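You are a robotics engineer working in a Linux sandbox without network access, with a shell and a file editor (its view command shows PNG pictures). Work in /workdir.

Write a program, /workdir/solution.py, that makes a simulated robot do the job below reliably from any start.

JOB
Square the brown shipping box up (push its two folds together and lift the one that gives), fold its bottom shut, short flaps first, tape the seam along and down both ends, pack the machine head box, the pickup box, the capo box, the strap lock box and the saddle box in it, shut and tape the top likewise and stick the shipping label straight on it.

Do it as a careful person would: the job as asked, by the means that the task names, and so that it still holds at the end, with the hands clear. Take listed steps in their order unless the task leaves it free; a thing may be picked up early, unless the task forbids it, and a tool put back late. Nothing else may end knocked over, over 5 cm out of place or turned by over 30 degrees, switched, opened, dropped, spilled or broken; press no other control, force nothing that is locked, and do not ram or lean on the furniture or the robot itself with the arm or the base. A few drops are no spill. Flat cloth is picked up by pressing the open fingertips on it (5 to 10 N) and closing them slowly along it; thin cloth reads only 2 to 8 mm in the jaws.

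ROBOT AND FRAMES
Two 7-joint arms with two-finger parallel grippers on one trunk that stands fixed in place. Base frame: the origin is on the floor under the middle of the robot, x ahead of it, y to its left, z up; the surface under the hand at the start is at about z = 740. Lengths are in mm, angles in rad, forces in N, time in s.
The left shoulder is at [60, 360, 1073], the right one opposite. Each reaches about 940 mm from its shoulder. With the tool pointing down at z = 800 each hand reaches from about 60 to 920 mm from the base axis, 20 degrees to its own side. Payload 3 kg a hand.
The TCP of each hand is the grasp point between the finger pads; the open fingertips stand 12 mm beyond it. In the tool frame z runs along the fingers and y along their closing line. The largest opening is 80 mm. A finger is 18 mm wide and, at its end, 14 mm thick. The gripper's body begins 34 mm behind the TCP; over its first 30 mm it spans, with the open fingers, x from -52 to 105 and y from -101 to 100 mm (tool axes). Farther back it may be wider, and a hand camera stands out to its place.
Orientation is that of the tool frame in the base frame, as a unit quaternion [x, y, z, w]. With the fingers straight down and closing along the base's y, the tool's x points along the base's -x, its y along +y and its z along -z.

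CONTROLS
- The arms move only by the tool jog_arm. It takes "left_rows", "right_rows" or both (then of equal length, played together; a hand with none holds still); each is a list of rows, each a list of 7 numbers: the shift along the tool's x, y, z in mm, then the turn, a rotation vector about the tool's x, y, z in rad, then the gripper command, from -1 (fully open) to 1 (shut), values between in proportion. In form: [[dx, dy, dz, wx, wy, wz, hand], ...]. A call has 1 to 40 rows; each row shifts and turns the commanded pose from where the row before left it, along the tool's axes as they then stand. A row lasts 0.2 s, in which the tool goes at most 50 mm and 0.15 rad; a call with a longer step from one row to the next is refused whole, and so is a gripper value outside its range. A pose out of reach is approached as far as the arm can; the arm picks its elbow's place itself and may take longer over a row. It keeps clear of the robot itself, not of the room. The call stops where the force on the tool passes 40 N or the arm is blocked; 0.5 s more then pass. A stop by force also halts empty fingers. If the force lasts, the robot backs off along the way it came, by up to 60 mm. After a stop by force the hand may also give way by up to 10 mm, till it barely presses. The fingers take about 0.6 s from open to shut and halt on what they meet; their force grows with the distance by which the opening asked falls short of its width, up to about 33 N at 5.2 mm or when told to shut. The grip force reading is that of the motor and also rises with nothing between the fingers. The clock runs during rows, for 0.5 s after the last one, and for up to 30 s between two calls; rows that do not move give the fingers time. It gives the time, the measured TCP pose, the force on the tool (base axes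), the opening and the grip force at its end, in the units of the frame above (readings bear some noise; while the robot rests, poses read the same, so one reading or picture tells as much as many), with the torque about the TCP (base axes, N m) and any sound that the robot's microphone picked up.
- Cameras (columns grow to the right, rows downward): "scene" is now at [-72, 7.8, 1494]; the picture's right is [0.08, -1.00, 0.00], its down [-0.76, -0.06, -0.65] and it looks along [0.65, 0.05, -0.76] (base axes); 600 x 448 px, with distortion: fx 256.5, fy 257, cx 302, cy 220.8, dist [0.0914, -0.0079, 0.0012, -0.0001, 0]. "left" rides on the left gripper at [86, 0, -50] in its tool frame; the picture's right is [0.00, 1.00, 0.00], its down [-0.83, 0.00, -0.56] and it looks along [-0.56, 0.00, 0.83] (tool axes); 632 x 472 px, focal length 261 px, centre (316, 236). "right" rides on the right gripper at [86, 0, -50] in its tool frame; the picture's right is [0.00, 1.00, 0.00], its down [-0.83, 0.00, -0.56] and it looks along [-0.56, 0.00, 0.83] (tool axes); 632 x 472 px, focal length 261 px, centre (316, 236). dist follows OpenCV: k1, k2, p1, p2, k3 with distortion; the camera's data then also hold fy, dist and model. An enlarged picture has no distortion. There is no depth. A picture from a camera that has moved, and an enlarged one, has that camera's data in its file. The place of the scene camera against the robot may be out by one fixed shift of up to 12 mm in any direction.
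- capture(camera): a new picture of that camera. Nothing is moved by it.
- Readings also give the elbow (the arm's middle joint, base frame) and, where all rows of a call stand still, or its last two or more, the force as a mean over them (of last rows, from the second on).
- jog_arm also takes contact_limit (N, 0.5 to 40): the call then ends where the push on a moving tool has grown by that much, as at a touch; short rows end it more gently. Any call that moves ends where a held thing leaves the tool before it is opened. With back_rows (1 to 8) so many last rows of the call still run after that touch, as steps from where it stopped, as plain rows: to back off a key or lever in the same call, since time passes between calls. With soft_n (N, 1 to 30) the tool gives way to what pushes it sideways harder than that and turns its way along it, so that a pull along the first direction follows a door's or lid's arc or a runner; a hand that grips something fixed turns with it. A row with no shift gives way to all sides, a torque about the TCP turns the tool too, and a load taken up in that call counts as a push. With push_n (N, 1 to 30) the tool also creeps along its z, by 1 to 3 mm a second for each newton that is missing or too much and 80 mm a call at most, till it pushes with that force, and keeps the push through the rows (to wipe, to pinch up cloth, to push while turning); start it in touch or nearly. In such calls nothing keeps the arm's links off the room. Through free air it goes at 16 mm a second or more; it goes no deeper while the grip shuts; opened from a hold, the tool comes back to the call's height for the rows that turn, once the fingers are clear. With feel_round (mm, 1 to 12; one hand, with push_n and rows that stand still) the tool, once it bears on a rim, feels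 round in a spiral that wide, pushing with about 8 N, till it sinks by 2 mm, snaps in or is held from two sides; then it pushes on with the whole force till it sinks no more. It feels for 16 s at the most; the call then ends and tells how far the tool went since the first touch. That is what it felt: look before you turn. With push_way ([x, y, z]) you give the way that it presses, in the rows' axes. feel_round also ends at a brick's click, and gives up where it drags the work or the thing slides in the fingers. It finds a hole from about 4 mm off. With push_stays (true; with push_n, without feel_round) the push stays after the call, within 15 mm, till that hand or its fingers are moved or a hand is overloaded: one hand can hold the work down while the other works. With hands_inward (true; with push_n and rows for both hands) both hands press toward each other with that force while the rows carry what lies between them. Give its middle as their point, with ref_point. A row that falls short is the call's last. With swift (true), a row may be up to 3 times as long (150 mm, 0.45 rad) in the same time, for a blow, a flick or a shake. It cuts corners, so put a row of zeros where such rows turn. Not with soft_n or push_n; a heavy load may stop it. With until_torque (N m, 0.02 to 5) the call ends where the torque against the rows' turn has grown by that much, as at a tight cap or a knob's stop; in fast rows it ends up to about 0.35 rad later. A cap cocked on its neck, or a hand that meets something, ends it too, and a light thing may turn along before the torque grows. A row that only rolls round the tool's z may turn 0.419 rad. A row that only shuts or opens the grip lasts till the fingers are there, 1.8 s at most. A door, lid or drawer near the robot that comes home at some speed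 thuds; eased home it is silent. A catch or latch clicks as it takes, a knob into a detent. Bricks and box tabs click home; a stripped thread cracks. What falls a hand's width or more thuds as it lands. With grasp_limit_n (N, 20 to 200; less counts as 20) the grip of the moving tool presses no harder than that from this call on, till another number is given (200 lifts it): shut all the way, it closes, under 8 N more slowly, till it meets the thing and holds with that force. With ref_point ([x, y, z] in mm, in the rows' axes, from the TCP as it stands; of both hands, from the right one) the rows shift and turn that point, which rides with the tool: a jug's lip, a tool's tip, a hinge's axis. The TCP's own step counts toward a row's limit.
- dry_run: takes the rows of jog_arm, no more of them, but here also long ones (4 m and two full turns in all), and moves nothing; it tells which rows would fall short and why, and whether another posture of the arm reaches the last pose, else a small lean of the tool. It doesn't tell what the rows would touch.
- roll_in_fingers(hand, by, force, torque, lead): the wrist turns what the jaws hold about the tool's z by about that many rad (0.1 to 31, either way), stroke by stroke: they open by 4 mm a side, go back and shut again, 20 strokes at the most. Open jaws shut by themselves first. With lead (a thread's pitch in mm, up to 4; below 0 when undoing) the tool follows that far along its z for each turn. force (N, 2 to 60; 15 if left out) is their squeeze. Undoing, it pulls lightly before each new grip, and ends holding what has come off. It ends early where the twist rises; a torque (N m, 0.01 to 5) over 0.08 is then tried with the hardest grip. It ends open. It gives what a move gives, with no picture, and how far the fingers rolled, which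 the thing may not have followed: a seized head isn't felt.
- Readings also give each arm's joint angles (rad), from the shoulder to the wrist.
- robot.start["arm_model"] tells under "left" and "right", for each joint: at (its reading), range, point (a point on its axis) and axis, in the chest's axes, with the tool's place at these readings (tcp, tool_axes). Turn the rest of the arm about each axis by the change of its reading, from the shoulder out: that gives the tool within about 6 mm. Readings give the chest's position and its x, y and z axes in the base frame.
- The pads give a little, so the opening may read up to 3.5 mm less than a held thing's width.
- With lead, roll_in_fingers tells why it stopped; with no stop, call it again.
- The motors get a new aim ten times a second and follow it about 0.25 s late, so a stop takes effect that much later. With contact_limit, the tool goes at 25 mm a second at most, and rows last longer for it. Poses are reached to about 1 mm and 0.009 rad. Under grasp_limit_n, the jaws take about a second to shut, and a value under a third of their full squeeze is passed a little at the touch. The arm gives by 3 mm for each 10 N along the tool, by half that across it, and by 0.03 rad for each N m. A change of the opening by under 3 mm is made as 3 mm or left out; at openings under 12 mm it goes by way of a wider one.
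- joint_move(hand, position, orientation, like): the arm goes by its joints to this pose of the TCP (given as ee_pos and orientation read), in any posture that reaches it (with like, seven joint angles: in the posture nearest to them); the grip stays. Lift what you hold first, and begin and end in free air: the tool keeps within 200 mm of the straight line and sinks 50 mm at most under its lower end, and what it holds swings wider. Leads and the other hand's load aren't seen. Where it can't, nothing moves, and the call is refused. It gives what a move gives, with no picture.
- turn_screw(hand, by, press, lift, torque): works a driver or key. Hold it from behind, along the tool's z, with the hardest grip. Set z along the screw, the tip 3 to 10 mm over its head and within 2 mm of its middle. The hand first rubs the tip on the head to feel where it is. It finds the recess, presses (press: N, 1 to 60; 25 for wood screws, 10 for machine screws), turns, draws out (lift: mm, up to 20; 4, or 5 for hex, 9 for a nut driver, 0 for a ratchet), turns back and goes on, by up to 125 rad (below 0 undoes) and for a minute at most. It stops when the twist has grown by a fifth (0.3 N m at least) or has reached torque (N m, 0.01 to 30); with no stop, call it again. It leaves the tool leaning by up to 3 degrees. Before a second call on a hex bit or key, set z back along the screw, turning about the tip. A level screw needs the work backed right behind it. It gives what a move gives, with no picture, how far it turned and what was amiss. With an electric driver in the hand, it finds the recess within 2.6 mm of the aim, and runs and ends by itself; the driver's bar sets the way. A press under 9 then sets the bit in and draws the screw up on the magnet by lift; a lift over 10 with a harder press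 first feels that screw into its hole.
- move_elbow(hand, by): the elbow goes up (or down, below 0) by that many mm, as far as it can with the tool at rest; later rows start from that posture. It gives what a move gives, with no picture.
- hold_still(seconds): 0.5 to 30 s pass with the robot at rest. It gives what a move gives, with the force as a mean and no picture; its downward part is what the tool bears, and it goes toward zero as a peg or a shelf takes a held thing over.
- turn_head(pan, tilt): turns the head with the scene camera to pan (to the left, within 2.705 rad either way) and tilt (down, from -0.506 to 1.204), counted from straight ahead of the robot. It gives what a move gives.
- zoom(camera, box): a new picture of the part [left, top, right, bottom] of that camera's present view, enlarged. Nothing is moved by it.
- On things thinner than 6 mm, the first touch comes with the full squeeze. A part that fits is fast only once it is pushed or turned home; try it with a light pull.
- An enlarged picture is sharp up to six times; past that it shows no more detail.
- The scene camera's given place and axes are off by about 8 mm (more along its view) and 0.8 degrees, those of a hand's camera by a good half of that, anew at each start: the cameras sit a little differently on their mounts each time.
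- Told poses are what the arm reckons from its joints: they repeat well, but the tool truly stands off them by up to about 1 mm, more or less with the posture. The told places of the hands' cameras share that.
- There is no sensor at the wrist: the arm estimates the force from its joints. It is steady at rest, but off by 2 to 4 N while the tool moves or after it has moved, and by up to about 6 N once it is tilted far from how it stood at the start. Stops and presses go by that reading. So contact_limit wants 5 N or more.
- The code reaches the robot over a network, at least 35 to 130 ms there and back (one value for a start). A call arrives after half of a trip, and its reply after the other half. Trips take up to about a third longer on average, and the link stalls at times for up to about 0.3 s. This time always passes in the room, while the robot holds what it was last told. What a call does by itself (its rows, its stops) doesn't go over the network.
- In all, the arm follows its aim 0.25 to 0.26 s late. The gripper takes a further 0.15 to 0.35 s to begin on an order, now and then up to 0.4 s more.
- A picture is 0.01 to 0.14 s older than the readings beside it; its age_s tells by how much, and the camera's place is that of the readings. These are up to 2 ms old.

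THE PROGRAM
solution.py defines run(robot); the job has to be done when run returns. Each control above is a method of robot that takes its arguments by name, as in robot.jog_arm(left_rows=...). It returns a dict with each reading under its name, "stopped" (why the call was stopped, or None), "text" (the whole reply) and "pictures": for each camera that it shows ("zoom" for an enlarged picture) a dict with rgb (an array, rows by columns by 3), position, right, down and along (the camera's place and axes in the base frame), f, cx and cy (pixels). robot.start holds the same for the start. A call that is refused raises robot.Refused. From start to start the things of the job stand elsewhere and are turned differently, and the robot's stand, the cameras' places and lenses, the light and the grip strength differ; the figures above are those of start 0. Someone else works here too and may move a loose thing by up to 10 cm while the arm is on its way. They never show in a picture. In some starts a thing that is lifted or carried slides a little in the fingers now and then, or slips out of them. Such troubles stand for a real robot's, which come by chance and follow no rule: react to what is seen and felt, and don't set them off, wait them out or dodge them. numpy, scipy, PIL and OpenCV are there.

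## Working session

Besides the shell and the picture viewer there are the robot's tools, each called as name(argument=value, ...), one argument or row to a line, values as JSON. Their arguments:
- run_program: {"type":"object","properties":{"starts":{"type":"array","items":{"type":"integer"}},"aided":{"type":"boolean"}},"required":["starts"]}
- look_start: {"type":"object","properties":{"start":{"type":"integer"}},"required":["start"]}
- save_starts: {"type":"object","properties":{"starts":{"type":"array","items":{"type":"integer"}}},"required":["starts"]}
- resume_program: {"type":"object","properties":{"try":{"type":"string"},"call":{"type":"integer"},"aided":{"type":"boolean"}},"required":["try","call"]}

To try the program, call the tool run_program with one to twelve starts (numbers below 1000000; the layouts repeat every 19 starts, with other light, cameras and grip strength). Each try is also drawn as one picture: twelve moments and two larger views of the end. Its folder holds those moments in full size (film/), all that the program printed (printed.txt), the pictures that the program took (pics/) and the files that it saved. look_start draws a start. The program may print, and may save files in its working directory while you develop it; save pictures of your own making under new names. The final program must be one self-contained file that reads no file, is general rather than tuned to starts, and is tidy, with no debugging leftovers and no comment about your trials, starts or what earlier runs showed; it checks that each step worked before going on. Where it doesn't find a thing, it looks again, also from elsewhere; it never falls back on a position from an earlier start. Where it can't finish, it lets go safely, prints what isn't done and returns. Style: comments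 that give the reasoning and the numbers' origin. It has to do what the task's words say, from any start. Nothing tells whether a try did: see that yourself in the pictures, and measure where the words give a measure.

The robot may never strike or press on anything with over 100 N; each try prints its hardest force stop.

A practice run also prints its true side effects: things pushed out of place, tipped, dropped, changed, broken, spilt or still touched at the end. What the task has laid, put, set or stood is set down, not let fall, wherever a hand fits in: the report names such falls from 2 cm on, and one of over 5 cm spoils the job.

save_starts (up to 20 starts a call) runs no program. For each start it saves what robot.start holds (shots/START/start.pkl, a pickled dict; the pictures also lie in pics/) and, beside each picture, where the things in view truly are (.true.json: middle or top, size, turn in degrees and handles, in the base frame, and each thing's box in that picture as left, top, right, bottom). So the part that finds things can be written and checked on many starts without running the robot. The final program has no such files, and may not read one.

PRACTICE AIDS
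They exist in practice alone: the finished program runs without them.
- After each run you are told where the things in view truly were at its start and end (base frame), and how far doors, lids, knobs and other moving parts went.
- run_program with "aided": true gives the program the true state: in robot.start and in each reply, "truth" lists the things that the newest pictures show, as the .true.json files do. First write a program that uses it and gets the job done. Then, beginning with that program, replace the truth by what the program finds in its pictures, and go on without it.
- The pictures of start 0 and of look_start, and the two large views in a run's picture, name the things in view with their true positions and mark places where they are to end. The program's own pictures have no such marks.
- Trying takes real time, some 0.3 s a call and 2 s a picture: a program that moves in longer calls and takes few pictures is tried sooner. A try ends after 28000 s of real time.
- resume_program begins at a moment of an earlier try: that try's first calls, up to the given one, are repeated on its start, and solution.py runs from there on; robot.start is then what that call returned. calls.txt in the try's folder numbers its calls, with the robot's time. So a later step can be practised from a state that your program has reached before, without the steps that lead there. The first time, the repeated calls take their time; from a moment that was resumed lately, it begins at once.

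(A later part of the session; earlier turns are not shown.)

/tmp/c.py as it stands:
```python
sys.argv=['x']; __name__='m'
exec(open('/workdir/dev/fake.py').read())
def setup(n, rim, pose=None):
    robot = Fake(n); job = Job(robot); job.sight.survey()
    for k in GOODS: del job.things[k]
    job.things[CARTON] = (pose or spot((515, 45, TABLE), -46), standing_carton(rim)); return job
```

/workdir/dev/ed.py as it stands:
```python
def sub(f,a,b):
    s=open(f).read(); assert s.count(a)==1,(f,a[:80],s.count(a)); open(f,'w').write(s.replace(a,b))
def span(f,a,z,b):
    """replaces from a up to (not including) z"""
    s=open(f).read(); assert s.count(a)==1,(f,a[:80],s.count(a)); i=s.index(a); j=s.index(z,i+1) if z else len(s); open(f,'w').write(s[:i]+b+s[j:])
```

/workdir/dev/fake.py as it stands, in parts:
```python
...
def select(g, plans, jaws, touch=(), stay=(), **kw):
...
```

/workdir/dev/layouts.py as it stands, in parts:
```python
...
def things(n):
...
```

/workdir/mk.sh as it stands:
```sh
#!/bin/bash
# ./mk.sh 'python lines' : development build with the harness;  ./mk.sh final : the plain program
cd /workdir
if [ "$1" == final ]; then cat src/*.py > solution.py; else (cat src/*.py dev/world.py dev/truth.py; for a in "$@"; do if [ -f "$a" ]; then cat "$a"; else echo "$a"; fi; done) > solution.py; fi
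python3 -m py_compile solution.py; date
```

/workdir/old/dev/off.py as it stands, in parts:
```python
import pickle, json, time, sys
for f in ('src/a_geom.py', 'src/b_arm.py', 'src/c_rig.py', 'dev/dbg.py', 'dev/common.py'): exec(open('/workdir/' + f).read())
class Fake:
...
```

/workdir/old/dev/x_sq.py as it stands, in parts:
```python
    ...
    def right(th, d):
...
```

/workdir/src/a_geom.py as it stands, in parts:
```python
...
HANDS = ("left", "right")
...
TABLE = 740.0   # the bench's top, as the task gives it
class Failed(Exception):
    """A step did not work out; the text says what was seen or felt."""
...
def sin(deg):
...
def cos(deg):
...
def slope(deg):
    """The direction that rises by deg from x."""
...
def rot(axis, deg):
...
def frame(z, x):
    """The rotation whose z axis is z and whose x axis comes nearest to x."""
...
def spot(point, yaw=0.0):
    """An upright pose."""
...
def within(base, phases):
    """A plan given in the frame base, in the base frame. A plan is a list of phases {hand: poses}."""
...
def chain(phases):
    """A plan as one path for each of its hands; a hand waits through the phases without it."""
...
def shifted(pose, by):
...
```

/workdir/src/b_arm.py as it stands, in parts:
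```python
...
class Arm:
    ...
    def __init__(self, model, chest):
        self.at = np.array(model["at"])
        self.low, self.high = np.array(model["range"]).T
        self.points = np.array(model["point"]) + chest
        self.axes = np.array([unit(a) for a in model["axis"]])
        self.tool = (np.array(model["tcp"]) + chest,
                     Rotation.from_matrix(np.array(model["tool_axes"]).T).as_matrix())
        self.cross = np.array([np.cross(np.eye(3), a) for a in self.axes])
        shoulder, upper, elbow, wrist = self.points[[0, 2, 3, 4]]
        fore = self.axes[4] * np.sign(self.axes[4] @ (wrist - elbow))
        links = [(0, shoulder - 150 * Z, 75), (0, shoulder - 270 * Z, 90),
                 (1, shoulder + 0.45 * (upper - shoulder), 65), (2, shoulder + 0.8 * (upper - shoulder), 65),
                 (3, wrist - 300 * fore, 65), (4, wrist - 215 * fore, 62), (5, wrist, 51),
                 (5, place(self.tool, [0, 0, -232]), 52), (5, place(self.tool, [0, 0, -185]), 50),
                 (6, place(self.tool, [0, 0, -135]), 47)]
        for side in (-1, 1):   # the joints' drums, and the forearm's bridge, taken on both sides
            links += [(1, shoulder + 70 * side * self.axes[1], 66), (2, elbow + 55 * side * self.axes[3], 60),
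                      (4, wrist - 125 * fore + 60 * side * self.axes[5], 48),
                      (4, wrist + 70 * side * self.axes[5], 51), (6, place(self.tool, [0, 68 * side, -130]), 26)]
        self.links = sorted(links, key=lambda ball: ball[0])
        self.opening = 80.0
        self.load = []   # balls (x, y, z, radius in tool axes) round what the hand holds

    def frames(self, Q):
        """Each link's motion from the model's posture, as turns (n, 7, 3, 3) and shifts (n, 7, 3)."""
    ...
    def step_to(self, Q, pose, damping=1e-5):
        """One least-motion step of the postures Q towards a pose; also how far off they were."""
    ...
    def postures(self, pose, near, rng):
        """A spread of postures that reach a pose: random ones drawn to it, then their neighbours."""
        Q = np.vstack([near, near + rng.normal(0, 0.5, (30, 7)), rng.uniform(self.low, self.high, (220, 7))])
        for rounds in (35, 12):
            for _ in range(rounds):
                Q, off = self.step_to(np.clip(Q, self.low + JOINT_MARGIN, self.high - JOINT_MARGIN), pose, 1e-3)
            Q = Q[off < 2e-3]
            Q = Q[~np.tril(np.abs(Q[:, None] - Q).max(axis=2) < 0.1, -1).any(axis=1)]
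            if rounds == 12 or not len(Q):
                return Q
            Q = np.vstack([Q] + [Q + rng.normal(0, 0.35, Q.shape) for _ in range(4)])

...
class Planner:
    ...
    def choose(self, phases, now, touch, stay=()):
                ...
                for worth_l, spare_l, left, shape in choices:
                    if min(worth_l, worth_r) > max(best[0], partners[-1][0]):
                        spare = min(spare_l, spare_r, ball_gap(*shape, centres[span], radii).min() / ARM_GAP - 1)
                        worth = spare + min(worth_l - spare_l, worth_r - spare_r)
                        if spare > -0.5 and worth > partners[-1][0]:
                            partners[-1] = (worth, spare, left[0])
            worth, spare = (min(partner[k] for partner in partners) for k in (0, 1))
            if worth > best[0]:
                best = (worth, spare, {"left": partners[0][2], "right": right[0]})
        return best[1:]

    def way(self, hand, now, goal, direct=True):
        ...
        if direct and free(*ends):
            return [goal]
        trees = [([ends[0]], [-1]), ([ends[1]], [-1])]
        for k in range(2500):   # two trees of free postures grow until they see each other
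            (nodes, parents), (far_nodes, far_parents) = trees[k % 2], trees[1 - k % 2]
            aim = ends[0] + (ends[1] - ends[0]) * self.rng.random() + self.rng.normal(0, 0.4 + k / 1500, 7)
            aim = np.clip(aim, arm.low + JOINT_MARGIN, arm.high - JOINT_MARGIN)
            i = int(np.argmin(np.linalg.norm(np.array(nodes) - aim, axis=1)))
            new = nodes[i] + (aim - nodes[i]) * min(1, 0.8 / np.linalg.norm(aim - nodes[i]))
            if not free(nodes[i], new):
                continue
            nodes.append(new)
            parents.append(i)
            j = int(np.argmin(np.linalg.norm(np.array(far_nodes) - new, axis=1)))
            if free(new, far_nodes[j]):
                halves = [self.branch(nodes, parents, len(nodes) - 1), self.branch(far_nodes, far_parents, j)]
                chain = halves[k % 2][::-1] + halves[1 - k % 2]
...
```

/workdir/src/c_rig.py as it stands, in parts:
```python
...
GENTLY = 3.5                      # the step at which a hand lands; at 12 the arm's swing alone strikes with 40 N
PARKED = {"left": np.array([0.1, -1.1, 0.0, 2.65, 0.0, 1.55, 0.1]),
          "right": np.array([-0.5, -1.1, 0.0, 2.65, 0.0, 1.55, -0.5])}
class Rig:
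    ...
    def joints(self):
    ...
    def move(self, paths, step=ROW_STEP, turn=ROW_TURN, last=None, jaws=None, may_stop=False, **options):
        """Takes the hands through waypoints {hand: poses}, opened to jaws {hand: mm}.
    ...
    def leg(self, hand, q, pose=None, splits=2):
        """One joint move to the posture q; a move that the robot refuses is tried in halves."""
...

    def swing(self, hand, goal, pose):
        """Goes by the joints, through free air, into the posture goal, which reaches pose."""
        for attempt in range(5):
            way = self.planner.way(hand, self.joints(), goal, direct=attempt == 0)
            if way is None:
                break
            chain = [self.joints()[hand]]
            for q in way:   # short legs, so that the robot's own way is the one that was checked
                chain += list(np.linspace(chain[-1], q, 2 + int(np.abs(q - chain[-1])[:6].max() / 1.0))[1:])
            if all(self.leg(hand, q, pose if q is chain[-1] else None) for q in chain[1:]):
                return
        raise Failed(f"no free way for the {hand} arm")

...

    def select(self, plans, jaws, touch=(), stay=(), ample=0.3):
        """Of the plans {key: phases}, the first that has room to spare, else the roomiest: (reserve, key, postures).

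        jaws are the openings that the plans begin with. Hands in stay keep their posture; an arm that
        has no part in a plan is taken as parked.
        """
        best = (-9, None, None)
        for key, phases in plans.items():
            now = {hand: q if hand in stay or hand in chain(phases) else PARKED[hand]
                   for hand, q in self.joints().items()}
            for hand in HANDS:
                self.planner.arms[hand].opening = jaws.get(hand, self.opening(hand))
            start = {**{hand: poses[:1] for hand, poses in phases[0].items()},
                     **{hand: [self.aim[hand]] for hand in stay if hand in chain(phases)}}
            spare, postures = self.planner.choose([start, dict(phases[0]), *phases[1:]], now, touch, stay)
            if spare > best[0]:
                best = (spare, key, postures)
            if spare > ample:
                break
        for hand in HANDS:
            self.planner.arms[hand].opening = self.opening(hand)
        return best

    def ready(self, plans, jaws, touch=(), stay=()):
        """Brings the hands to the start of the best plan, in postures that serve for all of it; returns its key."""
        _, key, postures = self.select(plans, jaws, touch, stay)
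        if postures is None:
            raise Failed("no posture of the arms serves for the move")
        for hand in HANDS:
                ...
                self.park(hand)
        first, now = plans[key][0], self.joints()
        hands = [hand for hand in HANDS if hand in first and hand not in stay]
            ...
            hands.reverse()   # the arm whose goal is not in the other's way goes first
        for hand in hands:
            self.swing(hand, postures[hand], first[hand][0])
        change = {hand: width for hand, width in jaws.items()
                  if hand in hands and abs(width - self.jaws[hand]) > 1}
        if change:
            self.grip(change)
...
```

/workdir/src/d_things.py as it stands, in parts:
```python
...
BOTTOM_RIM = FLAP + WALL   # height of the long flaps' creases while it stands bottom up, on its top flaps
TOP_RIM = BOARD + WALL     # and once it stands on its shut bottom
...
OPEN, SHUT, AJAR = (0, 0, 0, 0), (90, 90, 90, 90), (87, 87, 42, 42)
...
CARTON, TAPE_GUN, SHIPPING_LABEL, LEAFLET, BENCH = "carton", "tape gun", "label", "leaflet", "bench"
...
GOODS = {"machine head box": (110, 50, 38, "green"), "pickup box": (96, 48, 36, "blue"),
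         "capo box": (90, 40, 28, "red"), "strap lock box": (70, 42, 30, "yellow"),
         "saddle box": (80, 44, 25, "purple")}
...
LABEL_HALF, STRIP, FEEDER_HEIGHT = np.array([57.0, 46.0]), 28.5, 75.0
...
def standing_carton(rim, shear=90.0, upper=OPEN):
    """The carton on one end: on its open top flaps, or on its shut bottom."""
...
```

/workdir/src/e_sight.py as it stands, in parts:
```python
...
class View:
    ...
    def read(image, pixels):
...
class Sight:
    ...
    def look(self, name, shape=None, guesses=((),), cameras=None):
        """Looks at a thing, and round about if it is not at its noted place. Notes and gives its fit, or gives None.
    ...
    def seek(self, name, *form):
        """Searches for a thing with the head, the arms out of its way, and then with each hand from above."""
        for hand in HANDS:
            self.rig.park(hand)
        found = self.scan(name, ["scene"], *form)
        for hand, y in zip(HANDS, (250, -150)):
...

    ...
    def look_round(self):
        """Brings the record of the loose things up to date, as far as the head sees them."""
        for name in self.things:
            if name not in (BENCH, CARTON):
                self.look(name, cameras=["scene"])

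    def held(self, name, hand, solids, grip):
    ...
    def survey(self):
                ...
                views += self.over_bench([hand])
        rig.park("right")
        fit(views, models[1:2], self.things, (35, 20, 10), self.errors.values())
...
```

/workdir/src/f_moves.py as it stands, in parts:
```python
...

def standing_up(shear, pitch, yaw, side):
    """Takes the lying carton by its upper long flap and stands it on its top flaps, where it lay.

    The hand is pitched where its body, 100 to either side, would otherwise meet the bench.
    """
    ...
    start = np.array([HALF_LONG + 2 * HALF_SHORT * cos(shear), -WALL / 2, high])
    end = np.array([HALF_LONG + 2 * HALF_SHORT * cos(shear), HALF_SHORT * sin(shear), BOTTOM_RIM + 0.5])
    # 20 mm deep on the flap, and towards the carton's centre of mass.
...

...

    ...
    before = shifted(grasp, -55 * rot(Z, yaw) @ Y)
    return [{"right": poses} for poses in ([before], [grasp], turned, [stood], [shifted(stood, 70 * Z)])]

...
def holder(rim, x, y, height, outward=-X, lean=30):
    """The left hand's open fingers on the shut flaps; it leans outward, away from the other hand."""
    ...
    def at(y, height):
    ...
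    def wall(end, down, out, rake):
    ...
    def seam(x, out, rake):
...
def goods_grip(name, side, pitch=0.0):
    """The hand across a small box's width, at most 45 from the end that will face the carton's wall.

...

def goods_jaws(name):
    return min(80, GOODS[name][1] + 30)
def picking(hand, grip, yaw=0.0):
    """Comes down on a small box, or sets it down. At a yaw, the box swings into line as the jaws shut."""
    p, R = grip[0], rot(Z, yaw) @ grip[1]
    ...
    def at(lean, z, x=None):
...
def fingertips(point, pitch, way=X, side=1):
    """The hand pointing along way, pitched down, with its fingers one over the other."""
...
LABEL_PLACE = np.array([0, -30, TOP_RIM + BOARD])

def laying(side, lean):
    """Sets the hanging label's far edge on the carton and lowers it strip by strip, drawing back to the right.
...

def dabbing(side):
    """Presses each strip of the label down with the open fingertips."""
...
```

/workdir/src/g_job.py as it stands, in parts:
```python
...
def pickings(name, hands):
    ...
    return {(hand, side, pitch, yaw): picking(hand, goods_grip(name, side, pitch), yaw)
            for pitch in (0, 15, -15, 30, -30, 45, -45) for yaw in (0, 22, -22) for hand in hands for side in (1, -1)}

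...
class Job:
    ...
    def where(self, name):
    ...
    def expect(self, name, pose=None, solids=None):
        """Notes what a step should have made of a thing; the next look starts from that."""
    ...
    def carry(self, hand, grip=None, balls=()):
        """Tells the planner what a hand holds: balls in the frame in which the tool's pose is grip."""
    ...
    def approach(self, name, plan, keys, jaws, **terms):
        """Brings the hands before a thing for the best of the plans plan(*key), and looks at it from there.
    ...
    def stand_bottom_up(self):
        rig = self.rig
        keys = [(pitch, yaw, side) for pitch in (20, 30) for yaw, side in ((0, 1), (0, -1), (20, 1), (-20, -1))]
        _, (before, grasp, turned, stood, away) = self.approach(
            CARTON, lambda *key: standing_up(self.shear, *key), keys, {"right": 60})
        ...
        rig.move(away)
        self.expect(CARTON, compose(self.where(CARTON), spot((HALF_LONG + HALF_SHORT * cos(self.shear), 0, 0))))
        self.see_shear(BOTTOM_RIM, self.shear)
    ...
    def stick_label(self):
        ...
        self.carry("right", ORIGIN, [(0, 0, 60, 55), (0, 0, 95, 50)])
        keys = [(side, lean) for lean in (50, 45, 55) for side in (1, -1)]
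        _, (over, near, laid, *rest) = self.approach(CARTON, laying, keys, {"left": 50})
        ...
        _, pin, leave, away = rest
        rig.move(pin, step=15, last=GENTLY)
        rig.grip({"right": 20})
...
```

```bash
cd /workdir; PYTHONPATH=dev python3 - <<'E'
from ed import *
span('src/g_job.py', '''        keys = [(side, lean) for lean in (50, 45, 55) for side in (1, -1)]''', '''        rig.move(pin, step=15, last=GENTLY)''', '''        (side,), (over, near, laid) = self.approach(CARTON, laying, [(1,), (-1,)], {})
        rig.move(chain([over, near]), step=15)
        rig.move(laid, step=4, turn=0.05)
        self.carry("right")
        plans = {lean: within(self.where(CARTON), pinning(side, lean)) for lean in (50, 45, 55, 40)}
        _, pin, leave, away = plans[rig.ready(plans, {"left": 50}, [CARTON], stay=["right"])]
''')
span('src/f_moves.py', '''def laying(side, lean):''', '''def dabbing(side):''', '''def laying(side):
    """Sets the hanging label's far edge on the carton and lowers it strip by strip, drawing back to the right."""
    def held(angles, pitch, up=0.0):
        bend = LABEL_PLACE - LABEL_HALF[0] * X + (0.4 + up) * Z + sum(STRIP * slope(a) for a in angles)
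        return fingertips(bend + 13 * slope(pitch), pitch, -X, side)

    hanging = (56, 59, 60)
    laid = [held(hanging, 50), held((52, 42, 30), 55), held((45, 25, 0), 60), held((30, 0, 0), 62), held((14, 0, 0), 65)]
    return [{"right": [held(hanging, 50, 70)]}, {"right": [held(hanging, 50, 8)]}, {"right": laid}]


def pinning(side, lean):
    """The label's glue holds on to the lower finger, so the left hand pins its far strip while the right one leaves."""
    def pin(height):
        return holder(TOP_RIM, -46, LABEL_PLACE[1], height, lean=lean)

    laid = laying(side)[-1]["right"][-1]
    return [{"left": [shifted(pin(50), -25 * X)]}, {"left": [pin(10), pin(-5)]},
            {"right": [shifted(laid, by) for by in (8 * X - 3 * Z, 35 * X + 3 * Z, 60 * X + 70 * Z)]}, {"left": [pin(70)]}]


''')
E
cat > /tmp/t1.py <<'E'
exec(open('/tmp/c.py').read())
for n, pose in ((14, spot((515,45,TABLE),-46)), (1, spot((563,21,TABLE),-51)), (3, spot((491,69,TABLE),-43)), (6, spot((587,93,TABLE),-54))):
    job = setup(n, TOP_RIM, pose); job.expect(CARTON, solids=standing_carton(TOP_RIM, upper=SHUT))
    try: job.stick_label(); print(n, 'ok')
    except Failed as e: print(n, 'FAILED', e)
E
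./mk.sh 'SAVE=False'; time python3 /tmp/t1.py 2>&1 | tail -30; sed -n 1,200p dev/fake.py | head -70
```

```text
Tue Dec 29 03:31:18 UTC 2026
Traceback (most recent call last):
  File "/tmp/t1.py", line 1, in <module>
    exec(open('/tmp/c.py').read())
    ~~~~^^^^^^^^^^^^^^^^^^^^^^^^^^
  File "<string>", line 1, in <module>
NameError: name 'sys' is not defined. Did you forget to import 'sys'?
"""offline kinematic check: python3 dev/fake.py layouts [first_step last_step] [-v]"""
import sys, glob, os
os.environ['OMP_NUM_THREADS'] = os.environ['OPENBLAS_NUM_THREADS'] = '1'
for f in sorted(glob.glob('/workdir/src/*.py')) + ['/workdir/dev/world.py']: exec(compile(open(f).read(), f, 'exec'))
class Fake:
    class Refused(Exception): pass
    def __init__(s, n):
        s.start = pickle.load(open('/workdir/shots/%d/start.pkl' % n, 'rb')); s.n = n; s.clock = 0
        s.arms = {h: Arm(s.start['arm_model'][h], np.array(s.start['chest position'])) for h in HANDS}
        s.q = {h: np.array(s.start[h + '_joint angles']) for h in HANDS}; s.w = {h: 80. for h in HANDS}; s.inhand = {h: 0 for h in HANDS}
        s.aim = {h: s.arms[h].pose(s.q[h]) for h in HANDS}; s.start = dict(s.start, **s.reply())
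    def reply(s):
        r = {'stopped': None, 'clock': s.clock, 'text': ''}
        for h in HANDS:
            p, R = s.arms[h].pose(s.q[h]); r.update({h + '_ee_pos': p, h + '_orientation': Rotation.from_matrix(R).as_quat(), h + '_contact_force': np.zeros(3), h + '_grip_width': s.w[h], h + '_joint angles': s.q[h]})
        return r
    def jog_arm(s, **kw):
        t = 0
        for h in HANDS:
            poses = []
            for row in kw.get(h + '_rows', []):
                s.aim[h] = compose(s.aim[h], (np.array(row[:3]), Rotation.from_rotvec(row[3:6]).as_matrix())); poses.append(s.aim[h]); s.w[h] = max((1 - row[6]) * 40, s.inhand[h])
                if s.w[h] > s.inhand[h]: s.inhand[h] = 0
            if poses: s.q[h] = s.arms[h].follow(s.q[h][None], poses)[0][0, -1]; t = max(t, sum(max(0.2, np.linalg.norm(r[:3]) / 25 * ('contact_limit' in kw)) for r in kw[h + '_rows']))
        s.clock += t + 0.6; return s.reply()
    def joint_move(s, hand, position, orientation, like):
        s.clock += 1 + 1.5 * np.abs(s.q[hand] - like).max(); s.aim[hand] = (np.array(position), Rotation.from_quat(orientation).as_matrix())
        s.q[hand] = s.arms[hand].follow(np.array(like)[None], [s.aim[hand]])[0][0, -1]; return s.reply()
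    def hold_still(s, seconds): s.clock += seconds; return s.reply()
def _take(g, widths, squeeze=200):
    g.robot.inhand.update(widths); g.grip({h: 0 for h in widths}); return True
def _press(g, hand, way, force, most):
    gone = most - 10; g.move({hand: [shifted(g.aim[hand], gone * way)]}); g.robot.clock += 5; return gone
Rig.take, Rig.press = _take, _press
def _look(s, name, shape=None, guesses=((),), **kw):
    if shape: s.things[name] = (s.things[name][0], shape(*guesses[0]))
    return Model(name, s.things[name][0], None, guesses[0])
Sight.survey = lambda s: (fill_room(s.rig.room, s.rig.robot.n), [s.rig.park(h) for h in HANDS]); Sight.look = _look; Sight.held = lambda s, name, hand, solids, grip: grip
LOG = []; _choose = Planner.choose; _select = Rig.select; VERB = '-v' in sys.argv
def choose(P, *a, **k): r = _choose(P, *a, **k); P.spares.append(r[0]); return r
def select(g, plans, jaws, touch=(), stay=(), **kw):
    g.planner.spares = []; sp, key, tracks = _select(g, plans, jaws, touch=touch, stay=stay, **kw)
    if QUIET: return sp, key, tracks
    if tracks is None: LOG.append('NONE')
    elif sp < 0.2 or len(g.planner.spares) > 1: LOG.append('%.1f%s' % (sp, ('#%d' % list(plans).index(key)) * (len(plans) > 1)))
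    if sp < 0 and VERB:
        for k in ([key] if tracks is not None else list(plans)[:4]): LOG.append('\n   %s' % (k,)); why(g, plans[k], touch, stay, jaws, lambda x: LOG.append('\n' + x))
        LOG.append('\n')
    return sp, key, tracks
QUIET = []; _wp = Job.work_place; _ra = Job.reserve_at; _res = Job.reserve; _sd = Job.set_down; _pg = Job.drag_gun; TRIED = []
def reserve(j, *a):
    QUIET.append(0)
    try: return _res(j, *a)
    finally: QUIET.pop()
def reserve_at(j, *a): TRIED.append(0); return _ra(j, *a)
def work_place(j, rim):
    TRIED.clear(); p, r = _wp(j, rim); LOG.append('W(%d,%d,%d)n%d:%.1f' % (*p[0][:2], heading(p[1][:, 0]), len(TRIED), r) if p else 'W-none'); return p, r
def set_down(j, name, *a): _sd(j, name, *a); LOG.append('<%s %s -> %d,%d>' % (name[:4], a[0][0], *j.where(name)[0][:2]))
def drag_gun(j, goal): a = j.where(TAPE_GUN); _pg(j, goal); LOG.append('<gun %s %d>' % ((place(goal, [-141.5, 50.5, 0]) - place(a, [-141.5, 50.5, 0]))[:2].round(), heading(goal[1][:, 0]) - heading(a[1][:, 0])))
Job.work_place, Job.reserve_at, Job.reserve, Job.set_down, Job.drag_gun = work_place, reserve_at, reserve, set_down, drag_gun
Planner.choose, Rig.select, Planner.spares = choose, select, []
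import signal, collections
PROF = collections.Counter()
def sample(sig, fr):
    names = []
    while fr:
        if fr.f_code.co_filename.endswith(('g_job.py', 'c_rig.py')) and fr.f_code.co_name[0] != '<': names.append(fr.f_code.co_name)
        fr = fr.f_back
    PROF['>'.join(n for n in names[::-1] if n not in ('reserve', 'reserves', 'select'))] += 1
    if time.time() - t0 > LIMIT: raise Failed('TIMEOUT')
real	0m0.057s
user	0m0.051s
sys	0m0.009s
```

```bash
cd /workdir; sed -n 71,100p dev/fake.py; sed -i '1i import sys' /tmp/c.py; cp /tmp/c.py dev/c.py; time python3 /tmp/t1.py 2>&1 | tail -30
```

```text
LIMIT = 400
if __name__ == '__main__':
    signal.signal(signal.SIGALRM, sample); signal.setitimer(signal.ITIMER_REAL, 1, 1)
    args = [a for a in sys.argv[1:] if a[0] != '-']
    for a in sys.argv[1:]:
        if a.startswith('-x'): exec(a[2:])
    for n in (range(19) if args[0] == 'all' else eval('[%s]' % args[0])):
        t0 = time.time(); robot = Fake(n); job = Job(robot); out = []
        for i, (what, method, *a) in enumerate(job.steps()):
            if len(args) > 1 and i > int(args[1]): break
            LOG.clear()
            try: method(*a)
            except Failed as e: out.append('[%d %s FAILED %s]' % (i, ' '.join(LOG), e)); break
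            if LOG: out.append('[%d %s]' % (i, ' '.join(LOG)))
        print('L%d' % n, ' '.join(out), 'clock %.0f cpu %.0f' % (robot.clock, time.time() - t0), [x for x in PROF.most_common(3) if x[1] > 15] or '', flush=True); PROF.clear()
14 ok
1 ok
3 ok
6 ok
real	0m13.743s
user	0m13.344s
sys	0m0.166s
```

```bash
cd /workdir; ./mk.sh 'FROM=((81,52),16)' 'PEEK[0]=True'; (python3 dev/fake.py 1,2,11,16 -v > /tmp/f1.txt 2>&1 &) 
```

```text
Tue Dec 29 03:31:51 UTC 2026
```

resume_program(
  try="runs/081_start52",
  call=534,
  aided=true,
)

```text
start 52: the program ran to its end; ended at 962 s after 56 calls; force stops 0; side effects: none; picture: runs/083_start52/film.png
truly, at the start (base frame, mm): brown shipping box middle [535.0, 171.0, 742.0], turned -90.0 degrees; machine head box middle [510.0, 380.0, 759.0], turned -86.0 degrees; brown shipping box inside top [490.0, 171.0, 829.0], turned -90.0 degrees; pickup box middle [425.0, 375.0, 758.0], turned -89.0 degrees; capo box middle [780.0, 333.0, 754.0], turned -160.0 degrees; strap lock box middle [599.0, 457.0, 755.0], turned -52.0 degrees; saddle box middle [812.0, 98.0, 752.0], turned 102.0 degrees; shipping label middle [680.0, -380.0, 815.0], turned -90.0 degrees; brown shipping box back top flap middle [629.0, -1.0, 752.0], turned to 0.0 degrees (shut 90.0, open 0.0); brown shipping box back wall middle [535.0, -1.0, 752.0], turned to 178.0 degrees (shut 90.0, open 0.0); red tape gun middle [549.0, -216.0, 769.0], turned 2.0 degrees; brown shipping box front top flap middle [629.0, 171.0, 742.0], turned to 0.0 degrees (shut 90.0, open 0.0); brown shipping box left wall middle [535.0, 200.0, 749.0], turned to 2.0 degrees (shut 90.0, open 0.0); brown shipping box back bottom flap middle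 [441.0, -1.0, 752.0], turned to 0.0 degrees (shut 90.0, open 0.0); brown shipping box left top flap middle [625.0, 200.0, 749.0], turned to 0.0 degrees (shut 90.0, open 0.0); brown shipping box left bottom flap middle [445.0, 200.0, 749.0], turned to 0.0 degrees (shut 90.0, open 0.0)
truly, at the end (base frame, mm): brown shipping box middle [446.0, -12.0, 792.0], turned 133.0 degrees; machine head box middle [463.0, 122.0, 766.0], turned -133.0 degrees; pickup box middle [586.0, -2.0, 765.0], turned -138.0 degrees; capo box middle [528.0, 72.0, 757.0], turned -137.0 degrees; strap lock box middle [479.0, 18.0, 773.0], turned 43.0 degrees; saddle box middle [480.0, 16.0, 804.0], turned -137.0 degrees; shipping label middle [494.0, 20.0, 845.0], turned 42.0 degrees; brown shipping box front top flap middle [478.0, 18.0, 843.0], turned to 90.1 degrees (shut 90.0, open 0.0); brown shipping box left top flap middle [560.0, -6.0, 839.0], turned to 89.9 degrees (shut 90.0, open 0.0); brown shipping box back top flap middle [543.0, 78.0, 843.0], turned to 90.1 degrees (shut 90.0, open 0.0); brown shipping box right top flap middle [461.0, 102.0, 839.0], turned to 89.9 degrees (shut 90.0, open 0.0); brown shipping box left wall middle [590.0, -37.0, 792.0], turned to 89.7 degrees (shut 90.0, open 0.0); brown shipping box back wall middle [575.0, 108.0, 792.0], turned to 90.3 degrees (shut 90.0, open 0.0); brown shipping box left bottom flap middle [560.0, -6.0, 745.0], turned to 89.7 degrees (shut 90.0, open 0.0); brown shipping box front bottom flap middle [478.0, 18.0, 742.0], turned to 90.0 degrees (shut 90.0, open 0.0); brown shipping box back bottom flap middle [543.0, 78.0, 742.0], turned to 90.0 degrees (shut 90.0, open 0.0)
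truly, parts that move: brown shipping box back top flap turns from 90 (shut) to 0 (open) degrees: 0 at the start, -0.4 to 90.3 on the way, 90.1 at the end; brown shipping box back wall turns from 90 (shut) to 0 (open) degrees: 178 at the start, 84.9 to 178 on the way, 90.3 at the end; brown shipping box front top flap turns from 90 (shut) to 0 (open) degrees: 0 at the start, -0.8 to 90.3 on the way, 90.1 at the end; brown shipping box left wall turns from 90 (shut) to 0 (open) degrees: 2 at the start, 2 to 95.1 on the way, 89.7 at the end; brown shipping box back bottom flap turns from 90 (shut) to 0 (open) degrees: 0 at the start, -8 to 90.3 on the way, 90 at the end; brown shipping box left top flap turns from 90 (shut) to 0 (open) degrees: 0 at the start, -2.9 to 90 on the way, 89.9 at the end; brown shipping box left bottom flap turns from 90 (shut) to 0 (open) degrees: 0 at the start, -0.2 to 90.5 on the way, 89.7 at the end; brown shipping box front bottom flap turns from 90 (shut) to 0 (open) degrees: 0 at the start, -0.1 to 90.3 on the way, 90 at the end
```

View /workdir/runs/083_start52/film.png

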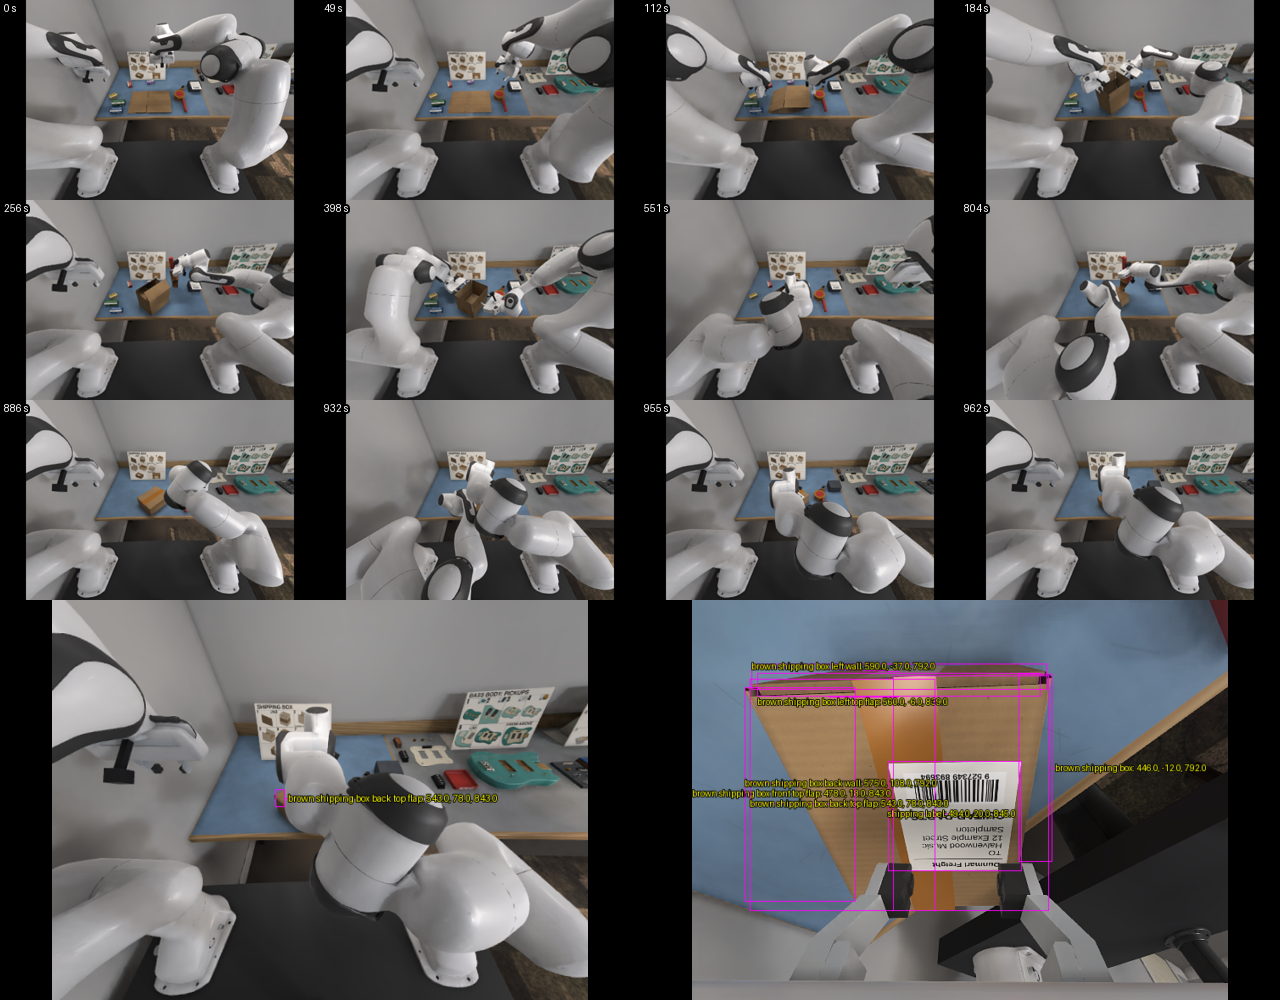

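```bash
cd /workdir; grep -v peek runs/083_start52/trace.txt | cut -c1-170 | tail -32; ls runs/083_start52 runs/083_start52/film
```

```text
resumed at clock 868.9 saved 868.9
== step 16 at call 534, clock 869, real 0: stick the label on
   plan (1,) 1.5
   880 #542 key = self.ready({key: within(befo r F[-1.1  1.5 -0.6] d[ 0.1 -0.4  0.4] w40.0
   look #545 label slr share 0.65 of 2010 moved [6.7 0.7] 0.4  ERR [-0.6 -0.9] 0.3  5s
   885 #546 move(chain([over, under]), step=20 r F[ 1.1  0.8 -0.8] d[-0.2 -0.7 -0.1] w40.0
   886 #548 move(pinch, step=4, jaws={"right": r F[-7.3  1.9  4.4] d[-2.3 -0.8  1.3] w20.5
   888 #550 grip({"right": 12})                r F[ 0.8  1.3 -1.7] d[-0.1 -0.5 -0.4] w12.5
   889 #551 grip({"right": 0})                 r F[ 0.5  0.  -1. ] d[-0.3 -0.5 -0.3] w0.4
   896 #552 move(peel, step=5)                 r F[ 1.   0.6 -1.2] d[-0.1  0.2 -0.6] w0.4
   plan (1,) 1.5
   posture off by 0.40
   look #558 carton slr share 0.69 of 2366 moved [3.7 0.7] 0.0  ERR [0.4 1.3] 0.9 BOX [446.0, -12.0, 792.0] y133.0 t90 btf:90.2 fbf:90 ftf:90.2 lbf:89.7 ltf:90 lw:89.7 rt
   908 #559 move(chain([over, near]), step=15) r F[ 0.8 -0.6 -1.6] d[0.1 0.  0.3] w0.4
   913 #561 move(laid, step=4, turn=0.05)      r F[ 0.4 -0.9 -0.6] d[ 0.5  0.2 -0.9] w0.4
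   plan 50 0.5
   posture off by 0.22
   929 #568 _, pin, leave, away = plans[ready( l F[-2.4  2.1  1.6] d[-0.1  0.5  0.1] w49.5
   932 #569 move(pin, step=15, last=GENTLY)    l F[-1.1 -0.6  5.1] d[-0.7  0.7  1.6] w49.5
   934 #571 grip({"right": 20})                l F[-1.2 -0.4  5.1] d[-0.7  0.7  1.6] w49.5 | r F[ 0.4 -1.1 -1.1] d[ 0.5  0.6 -0.7] w20.4
   938 #572 move(leave, step=6)                r F[ 0.8 -0.7 -1.5] d[ 0.3  0.3 -0.5] w20.4
   939 #574 move(away, step=20)                l F[-0.7  2.4  0.4] d[-0.6  0.   1. ] w49.5
   plan (1,) 1.5
   posture off by 0.24
   950 #580 key = self.ready({key: within(befo r F[ 0.6 -0.5 -0.8] d[-0.1  0.4 -0.3] w40.4
   look #583 carton slr share 0.74 of 1131 moved [ 1.6 -0.2] -0.7  ERR [-1.3  1.5] 1.7 BOX [446.0, -12.0, 792.0] y133.0 t90 bbf:90 btf:90.1 fbf:90 ftf:90.1 lbf:89.7 ltf:8
   955 #584 move(chain([over, near]))          r F[ 0.5 -0.4  0.4] d[ 0.4  0.3 -0.1] w40.4
   961 #586 move(dabs, step=12)                r F[-0.5 -0.4 -0.8] d[ 0.1  0.2 -0.4] w40.4
   962 #588 move(away)                         r F[-0.5 -0.3 -1.1] d[-0.3  0.8  0.1] w40.4
runs/083_start52:
calls.txt
film
film.png
log.pkl
look_0545.pkl
look_0558.pkl
look_0583.pkl
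pics
printed.txt
solution.py
step_16.pkl
trace.txt

runs/083_start52/film:
00_0s.png
01_49s.png
02_112s.png
03_184s.png
04_256s.png
05_398s.png
06_551s.png
07_804s.png
08_886s.png
09_932s.png
10_955s.png
11_962s.png
```

```bash
cd /workdir; cut -c1-420 /tmp/f1.txt | head -70
```

```text
L1 [1 W(491,69,-43)n7:-0.0 W(515,45,-46)n1:0.5 W(491,69,-43)n5:0.2 W(515,45,-46)n1:0.5 <gun [ -3. -38.] 0> 1.5#2 <mach l -> 660,420>] [6 0.2#1 0.2#0] [7 0.2#2] [9 0.5#4] [10 0.4#14 <pick r -> 500,-410> 1.5#2] [11 0.7#56 1.5#8 <capo l -> 660,420> -0.2#5 
   (-1, -8) 
     l res 1.0 (j7 0.24 ph2) clear 12 ph2 [bench 3 link8] q0 [-0.4  0.4  1.1  2.  -0.4  1.1  1.6] 
     mutual 399 ph3 links 4 1 at [ 447.   71. 1139.] 
] [15 NONE 
   0 
     r res 1.2 (j4 0.26 ph3) clear 67 ph3 [bench 234 link4] q0 [ 2.3  0.3 -2.1  2.8 -2.2 -0.2 -0.7] 
     mutual 396 ph3 links 4 2 at [ 190.  276. 1380.] 
 FAILED no posture of the arms serves for the move] clock 715 cpu 121 [('make_room>work_place>reserve_at', 42)]
L2 [1 W(467,93,-40)n7:-0.0 W(515,93,-46)n1:0.2 W(491,45,-43)n8:-0.0 W(515,45,-46)n1:0.5] [3 1.5#2] [6 -0.0#1 
   (-40, 40) 
     l res 1.2 (j4 0.26 ph5) clear 52 ph3 [carton 108 link4] q0 [-0.4 -0.9  1.   2.8  1.3  0.8 -1.1] 
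     r res 1.5 (j2 0.30 ph1) clear 174 ph10 [bench 118 link8] q0 [-0.9  1.4  1.4  2.  -1.3  0.2  0.3] 
     mutual -31 ph9 links 1 6 at [  98.  301. 1073.] 
 0.1#0] [7 0.0#2] [9 0.4#5] [10 0.7#1 -0.2#3 
   (-1, 6) 
     l res 2.5 (j2 0.69 ph4) clear 13 ph2 [carton 4 link4] q0 [ 1.9  0.8 -1.5  2.2  1.   1.1  0.6] 
     mutual 218 ph1 links 2 2 at [  60.   84. 1256.] 
] [11 -0.2#4 
   (1, -8) 
     l res 2.8 (j4 0.85 ph3) clear 12 ph2 [bench 3 link8] q0 [-0.6  0.3  1.3  2.2 -0.4  1.1 -1.5] 
     mutual 381 ph3 links 4 1 at [ 407.   83. 1139.] 
] [15 0.0#1 -0.0#1 
   (0, 40) 
     l res 3.1 (j3 0.69 ph2) clear 171 ph2 [bench 97 link7] q0 [-2.1 -0.8  2.1  1.8  1.1  1.7 -2.7] 
     r res -0.7 (j5 0.40 ph4) clear 92 ph4 [bench 35 link8] q0 [-0.6  1.1  1.6  2.3 -2.4  1.   1.3] 
     mutual -75 ph3 links 2 4 at [ 237.  119. 1217.] 
] clock 712 cpu 106 [('make_room>work_place>reserve_at', 75)]
L11 [1 W(491,69,-43)n7:0.0 W(515,45,-46)n1:0.5 0.3#8 <gun [-24. -29.] -18> 0.5#16 <sadd l -> 600,400>] [2 0.5#2] [6 0.2#1 0.3#0 FAILED no free way for the left arm] clock 268 cpu 67 [('make_room>work_place>reserve_at', 21)]
L16 [1 W(611,69,-56)n10:0.3 W(587,69,-53)n2:0.5] [3 NONE 
   (20, 0, 1) 
     r res -85.5 (j4 -0.13 ph4) clear 56 ph0 [bench 37 link7] q0 [ 0.8  0.5  0.1  2.3 -2.7  0.9  1.4] 
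     mutual 176 ph4 links 7 4 at [ 291.  257. 1234.] 
   (20, 0, -1) 
     r res -60.2 (j7 -0.87 ph4) clear 56 ph0 [bench 37 link7] q0 [ 0.6  0.5  0.2  2.3 -2.7  0.9 -1.8] 
     mutual 201 ph2 links 7 4 at [ 291.  257. 1234.] 
   (20, 20, 1) 
     right first pose unreachable [504.6  38.  841.9] 
     mutual 337 ph0 links 7 4 at [ 291.  257. 1234.] 
   (20, -20, -1) 
     r res -88.9 (j7 -0.80 ph4) clear 54 ph0 [bench 36 link7] q0 [ 0.7  0.6  0.3  2.2 -2.2  1.1 -2.1] 
     mutual 145 ph2 links 7 5 at [ 291.  257. 1234.] 
 FAILED no posture of the arms serves for the move] clock 35 cpu 42 [('make_room>work_place>reserve_at', 24)]
```

```bash
cd /workdir; PYTHONPATH=dev python3 - <<'E'
from ed import *
# --- planner: remember good postures, smaller RRT steps
sub('src/b_arm.py', '''        self.load = []   # balls (x, y, z, radius in tool axes) round what the hand holds
''', '''        self.load = []   # balls (x, y, z, radius in tool axes) round what the hand holds
        self.served = self.at[None]   # postures that have served for a plan; some are too rare to be drawn twice
''')
sub('src/b_arm.py', '''        Q = np.vstack([near, near + rng.normal(0, 0.5, (30, 7)), rng.uniform(self.low, self.high, (220, 7))])
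''', '''        Q = np.vstack([near, self.served[np.argsort(self.step_to(self.served, pose)[1])[:12]],
                       near + rng.normal(0, 0.5, (30, 7)), rng.uniform(self.low, self.high, (220, 7))])
''')
sub('src/b_arm.py', '''                best = (worth, spare, {"left": partners[0][2], "right": right[0]})
        return best[1:]
''', '''                best = (worth, spare, {"left": [partner[2] for partner in partners], "right": [right[0]]})
        if best[2] is None:
            return -9, None
        for hand in dense:
            self.arms[hand].served = np.vstack([self.arms[hand].served, *best[2][hand]])
        return best[1], {hand: postures[0] for hand, postures in best[2].items()}
''')
sub('src/b_arm.py', '''min(1, 0.8 / np.linalg.norm(aim - nodes[i]))''', '''min(1, self.rng.choice([0.2, 0.8]) / np.linalg.norm(aim - nodes[i]))''')
# --- rig: either order of the arms
span('src/c_rig.py', '''    def swing(self, hand, goal, pose):''', '''    def select(self''', '''    def swing(self, hand, goal, pose=None):
        """Goes by the joints, through free air, into the posture goal, which reaches pose; tells whether it could."""
        for attempt in range(5):
            way = self.planner.way(hand, self.joints(), goal, direct=attempt == 0)
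            if way is None:
                break
            chain = [self.joints()[hand]]
            for q in way:   # short legs, so that the robot's own way is the one that was checked
                chain += list(np.linspace(chain[-1], q, 2 + int(np.abs(q - chain[-1])[:6].max() / 1.0))[1:])
            if all(self.leg(hand, q, pose if q is chain[-1] else None) for q in chain[1:]):
                return True
        return False

    def swing_each(self, goals):
        """Takes the arms to their goals {hand: (posture, pose)}, in that order unless one is in the other's way."""
        waiting = list(goals)
        while waiting:
            hand = next((hand for hand in waiting if self.swing(hand, *goals[hand])), None)
            if hand is None:
                raise Failed(f"no free way for the {waiting[0]} arm")
            waiting.remove(hand)

    def parking(self, hands):
        """The goals that fold idle arms back over their own bases, out of the other's way and the head camera's."""
        return {hand: (PARKED[hand], None) for hand in hands if np.abs(self.joints()[hand] - PARKED[hand]).max() > 0.25}

    def park(self, hands=HANDS):
        self.swing_each(self.parking(hands))

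''')
span('src/c_rig.py', '''        for hand in HANDS:
            if hand not in stay and hand not in chain(plans[key]):
                self.park(hand)''', '''        first, now''', '')
sub('src/c_rig.py', '''        for hand in hands:
            self.swing(hand, postures[hand], first[hand][0])
''', '''        self.swing_each({**self.parking(hand for hand in HANDS if hand not in (*stay, *chain(plans[key]))),
                         **{hand: (postures[hand], first[hand][0]) for hand in hands}})
''')
sub('src/e_sight.py', '''        for hand in HANDS:
            self.rig.park(hand)
        found = self.scan''', '''        self.rig.park()
        found = self.scan''')
sub('src/e_sight.py', '''        for hand in HANDS:
            rig.park(hand)
        self.things.clear()''', '''        rig.park()
        self.things.clear()''')
sub('src/e_sight.py', '''rig.park("right")''', '''rig.park()''')
sub('dev/fake.py', '''[s.rig.park(h) for h in HANDS]''', '''s.rig.park()''')
sub('src/e_sight.py', '''        """Brings the record of the loose things up to date, as far as the head sees them."""
        for name in self.things:
            if name not in (BENCH, CARTON):
                self.look(name, cameras=["scene"])
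''', '''        """Brings the record of the loose things up to date, as far as the head sees them."""
        for name in self.things:
            if name not in (BENCH, CARTON):
                self.look(name, cameras=["scene"])
''')
# --- standing up nearer
sub('src/f_moves.py', '''def standing_up(shear, pitch, yaw, side):
    """Takes the lying carton by its upper long flap and stands it on its top flaps, where it lay.
''', '''def standing_up(shear, nearer, pitch, yaw, side):
    """Takes the lying carton by its upper long flap and stands it on its top flaps, where it lay or a little nearer.
''')
sub('src/f_moves.py', '''HALF_SHORT * sin(shear), BOTTOM_RIM + 0.5])''', '''HALF_SHORT * sin(shear) - nearer, BOTTOM_RIM + 0.5])''')
sub('src/f_moves.py', '''[stood], [shifted(stood, 70 * Z)])]''', '''[stood], [shifted(stood, 55 * Z)])]''')
sub('src/g_job.py', '''        keys = [(pitch, yaw, side) for pitch in (20, 30) for yaw, side in ((0, 1), (0, -1), (20, 1), (-20, -1))]
        _, (before''', '''        keys = [(nearer, pitch, yaw, side) for nearer in (0, 70) for pitch in (20, 30)
                for yaw, side in ((0, 1), (0, -1), (20, 1), (-20, -1))]
        (nearer, *_), (before''')
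sub('src/g_job.py', '''HALF_SHORT * cos(self.shear), 0, 0))))''', '''HALF_SHORT * cos(self.shear), -nearer, 0))))''')
# --- goods
span('src/f_moves.py', '''    """The hand across a small box's width''', '''def goods_jaws''', '''    """The hand across a small box's width, towards the end that will face the carton's wall.

    In the carton the hand has to keep 28 off the seam. So it takes a large box 45 from that end, and a small
    one 16 off its middle, which then lies on the pile whichever way round the hand is. The TCP is level with
    the box's top: only so shallow a grip keeps the wrist above the carton's flaps.
    """
    length, _, height, _ = GOODS[name]
    return (np.array([-side * (length / 2 - 45 if length > 90 else 16), 0, height - abs(pitch) / 8]),
            rot(Y, pitch) @ frame(-Z, side * X))


''')
sub('src/f_moves.py', '''At a yaw, the box swings into line as the jaws shut."""''', '''At a yaw, the box only swings partly into line."""''')
sub('src/g_job.py', '''            for pitch in (0, 15, -15, 30, -30, 45, -45) for yaw in (0, 22, -22) for hand in hands for side in (1, -1)}''',
 '''            for yaw in (0, 22, -22) for pitch in (0, 15, -15, 30, -30, 45, -45) for hand in hands for side in (1, -1)}''')
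E
grep -n "park(" src/*.py dev/*.py | cut -c1-140; sed -n 1,19p src/a_geom.py
```

```text
src/c_rig.py:139:    def park(self, hands=HANDS):
src/e_sight.py:361:        self.rig.park()
src/e_sight.py:395:        rig.park()
src/e_sight.py:415:        rig.park()
dev/fake.py:38:Sight.survey = lambda s: (fill_room(s.rig.room, s.rig.robot.n), s.rig.park()); Sight.look = _look; Sight.held = lambda s, nam
dev/smoke.py:29:    else: [s.rig.park(h) for h in HANDS]; s.things.update(WORLD); s.over_bench(['scene']); s.mats.update({h: s.mats['scene']
dev/survey_rec.py:7:    for h in HANDS: rig.park(h)
dev/survey_rec.py:18:    rig.park('right')
dev/vis.py:74:    def park(s, h): pass
"""Erect a shipping carton, tape it, pack five small boxes in it, close it and label it.

Lengths are in mm and angles in degrees, except joint angles and the robot's rows (rad).
A pose is a pair (position, rotation matrix) in the base frame.
"""
import math
from contextlib import contextmanager

import cv2
import numpy as np
from scipy.optimize import least_squares
from scipy.spatial.transform import Rotation

X, Y, Z = np.eye(3)
HANDS = ("left", "right")
ORIGIN = (np.zeros(3), np.eye(3))
TABLE = 740.0   # the bench's top, as the task gives it
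```

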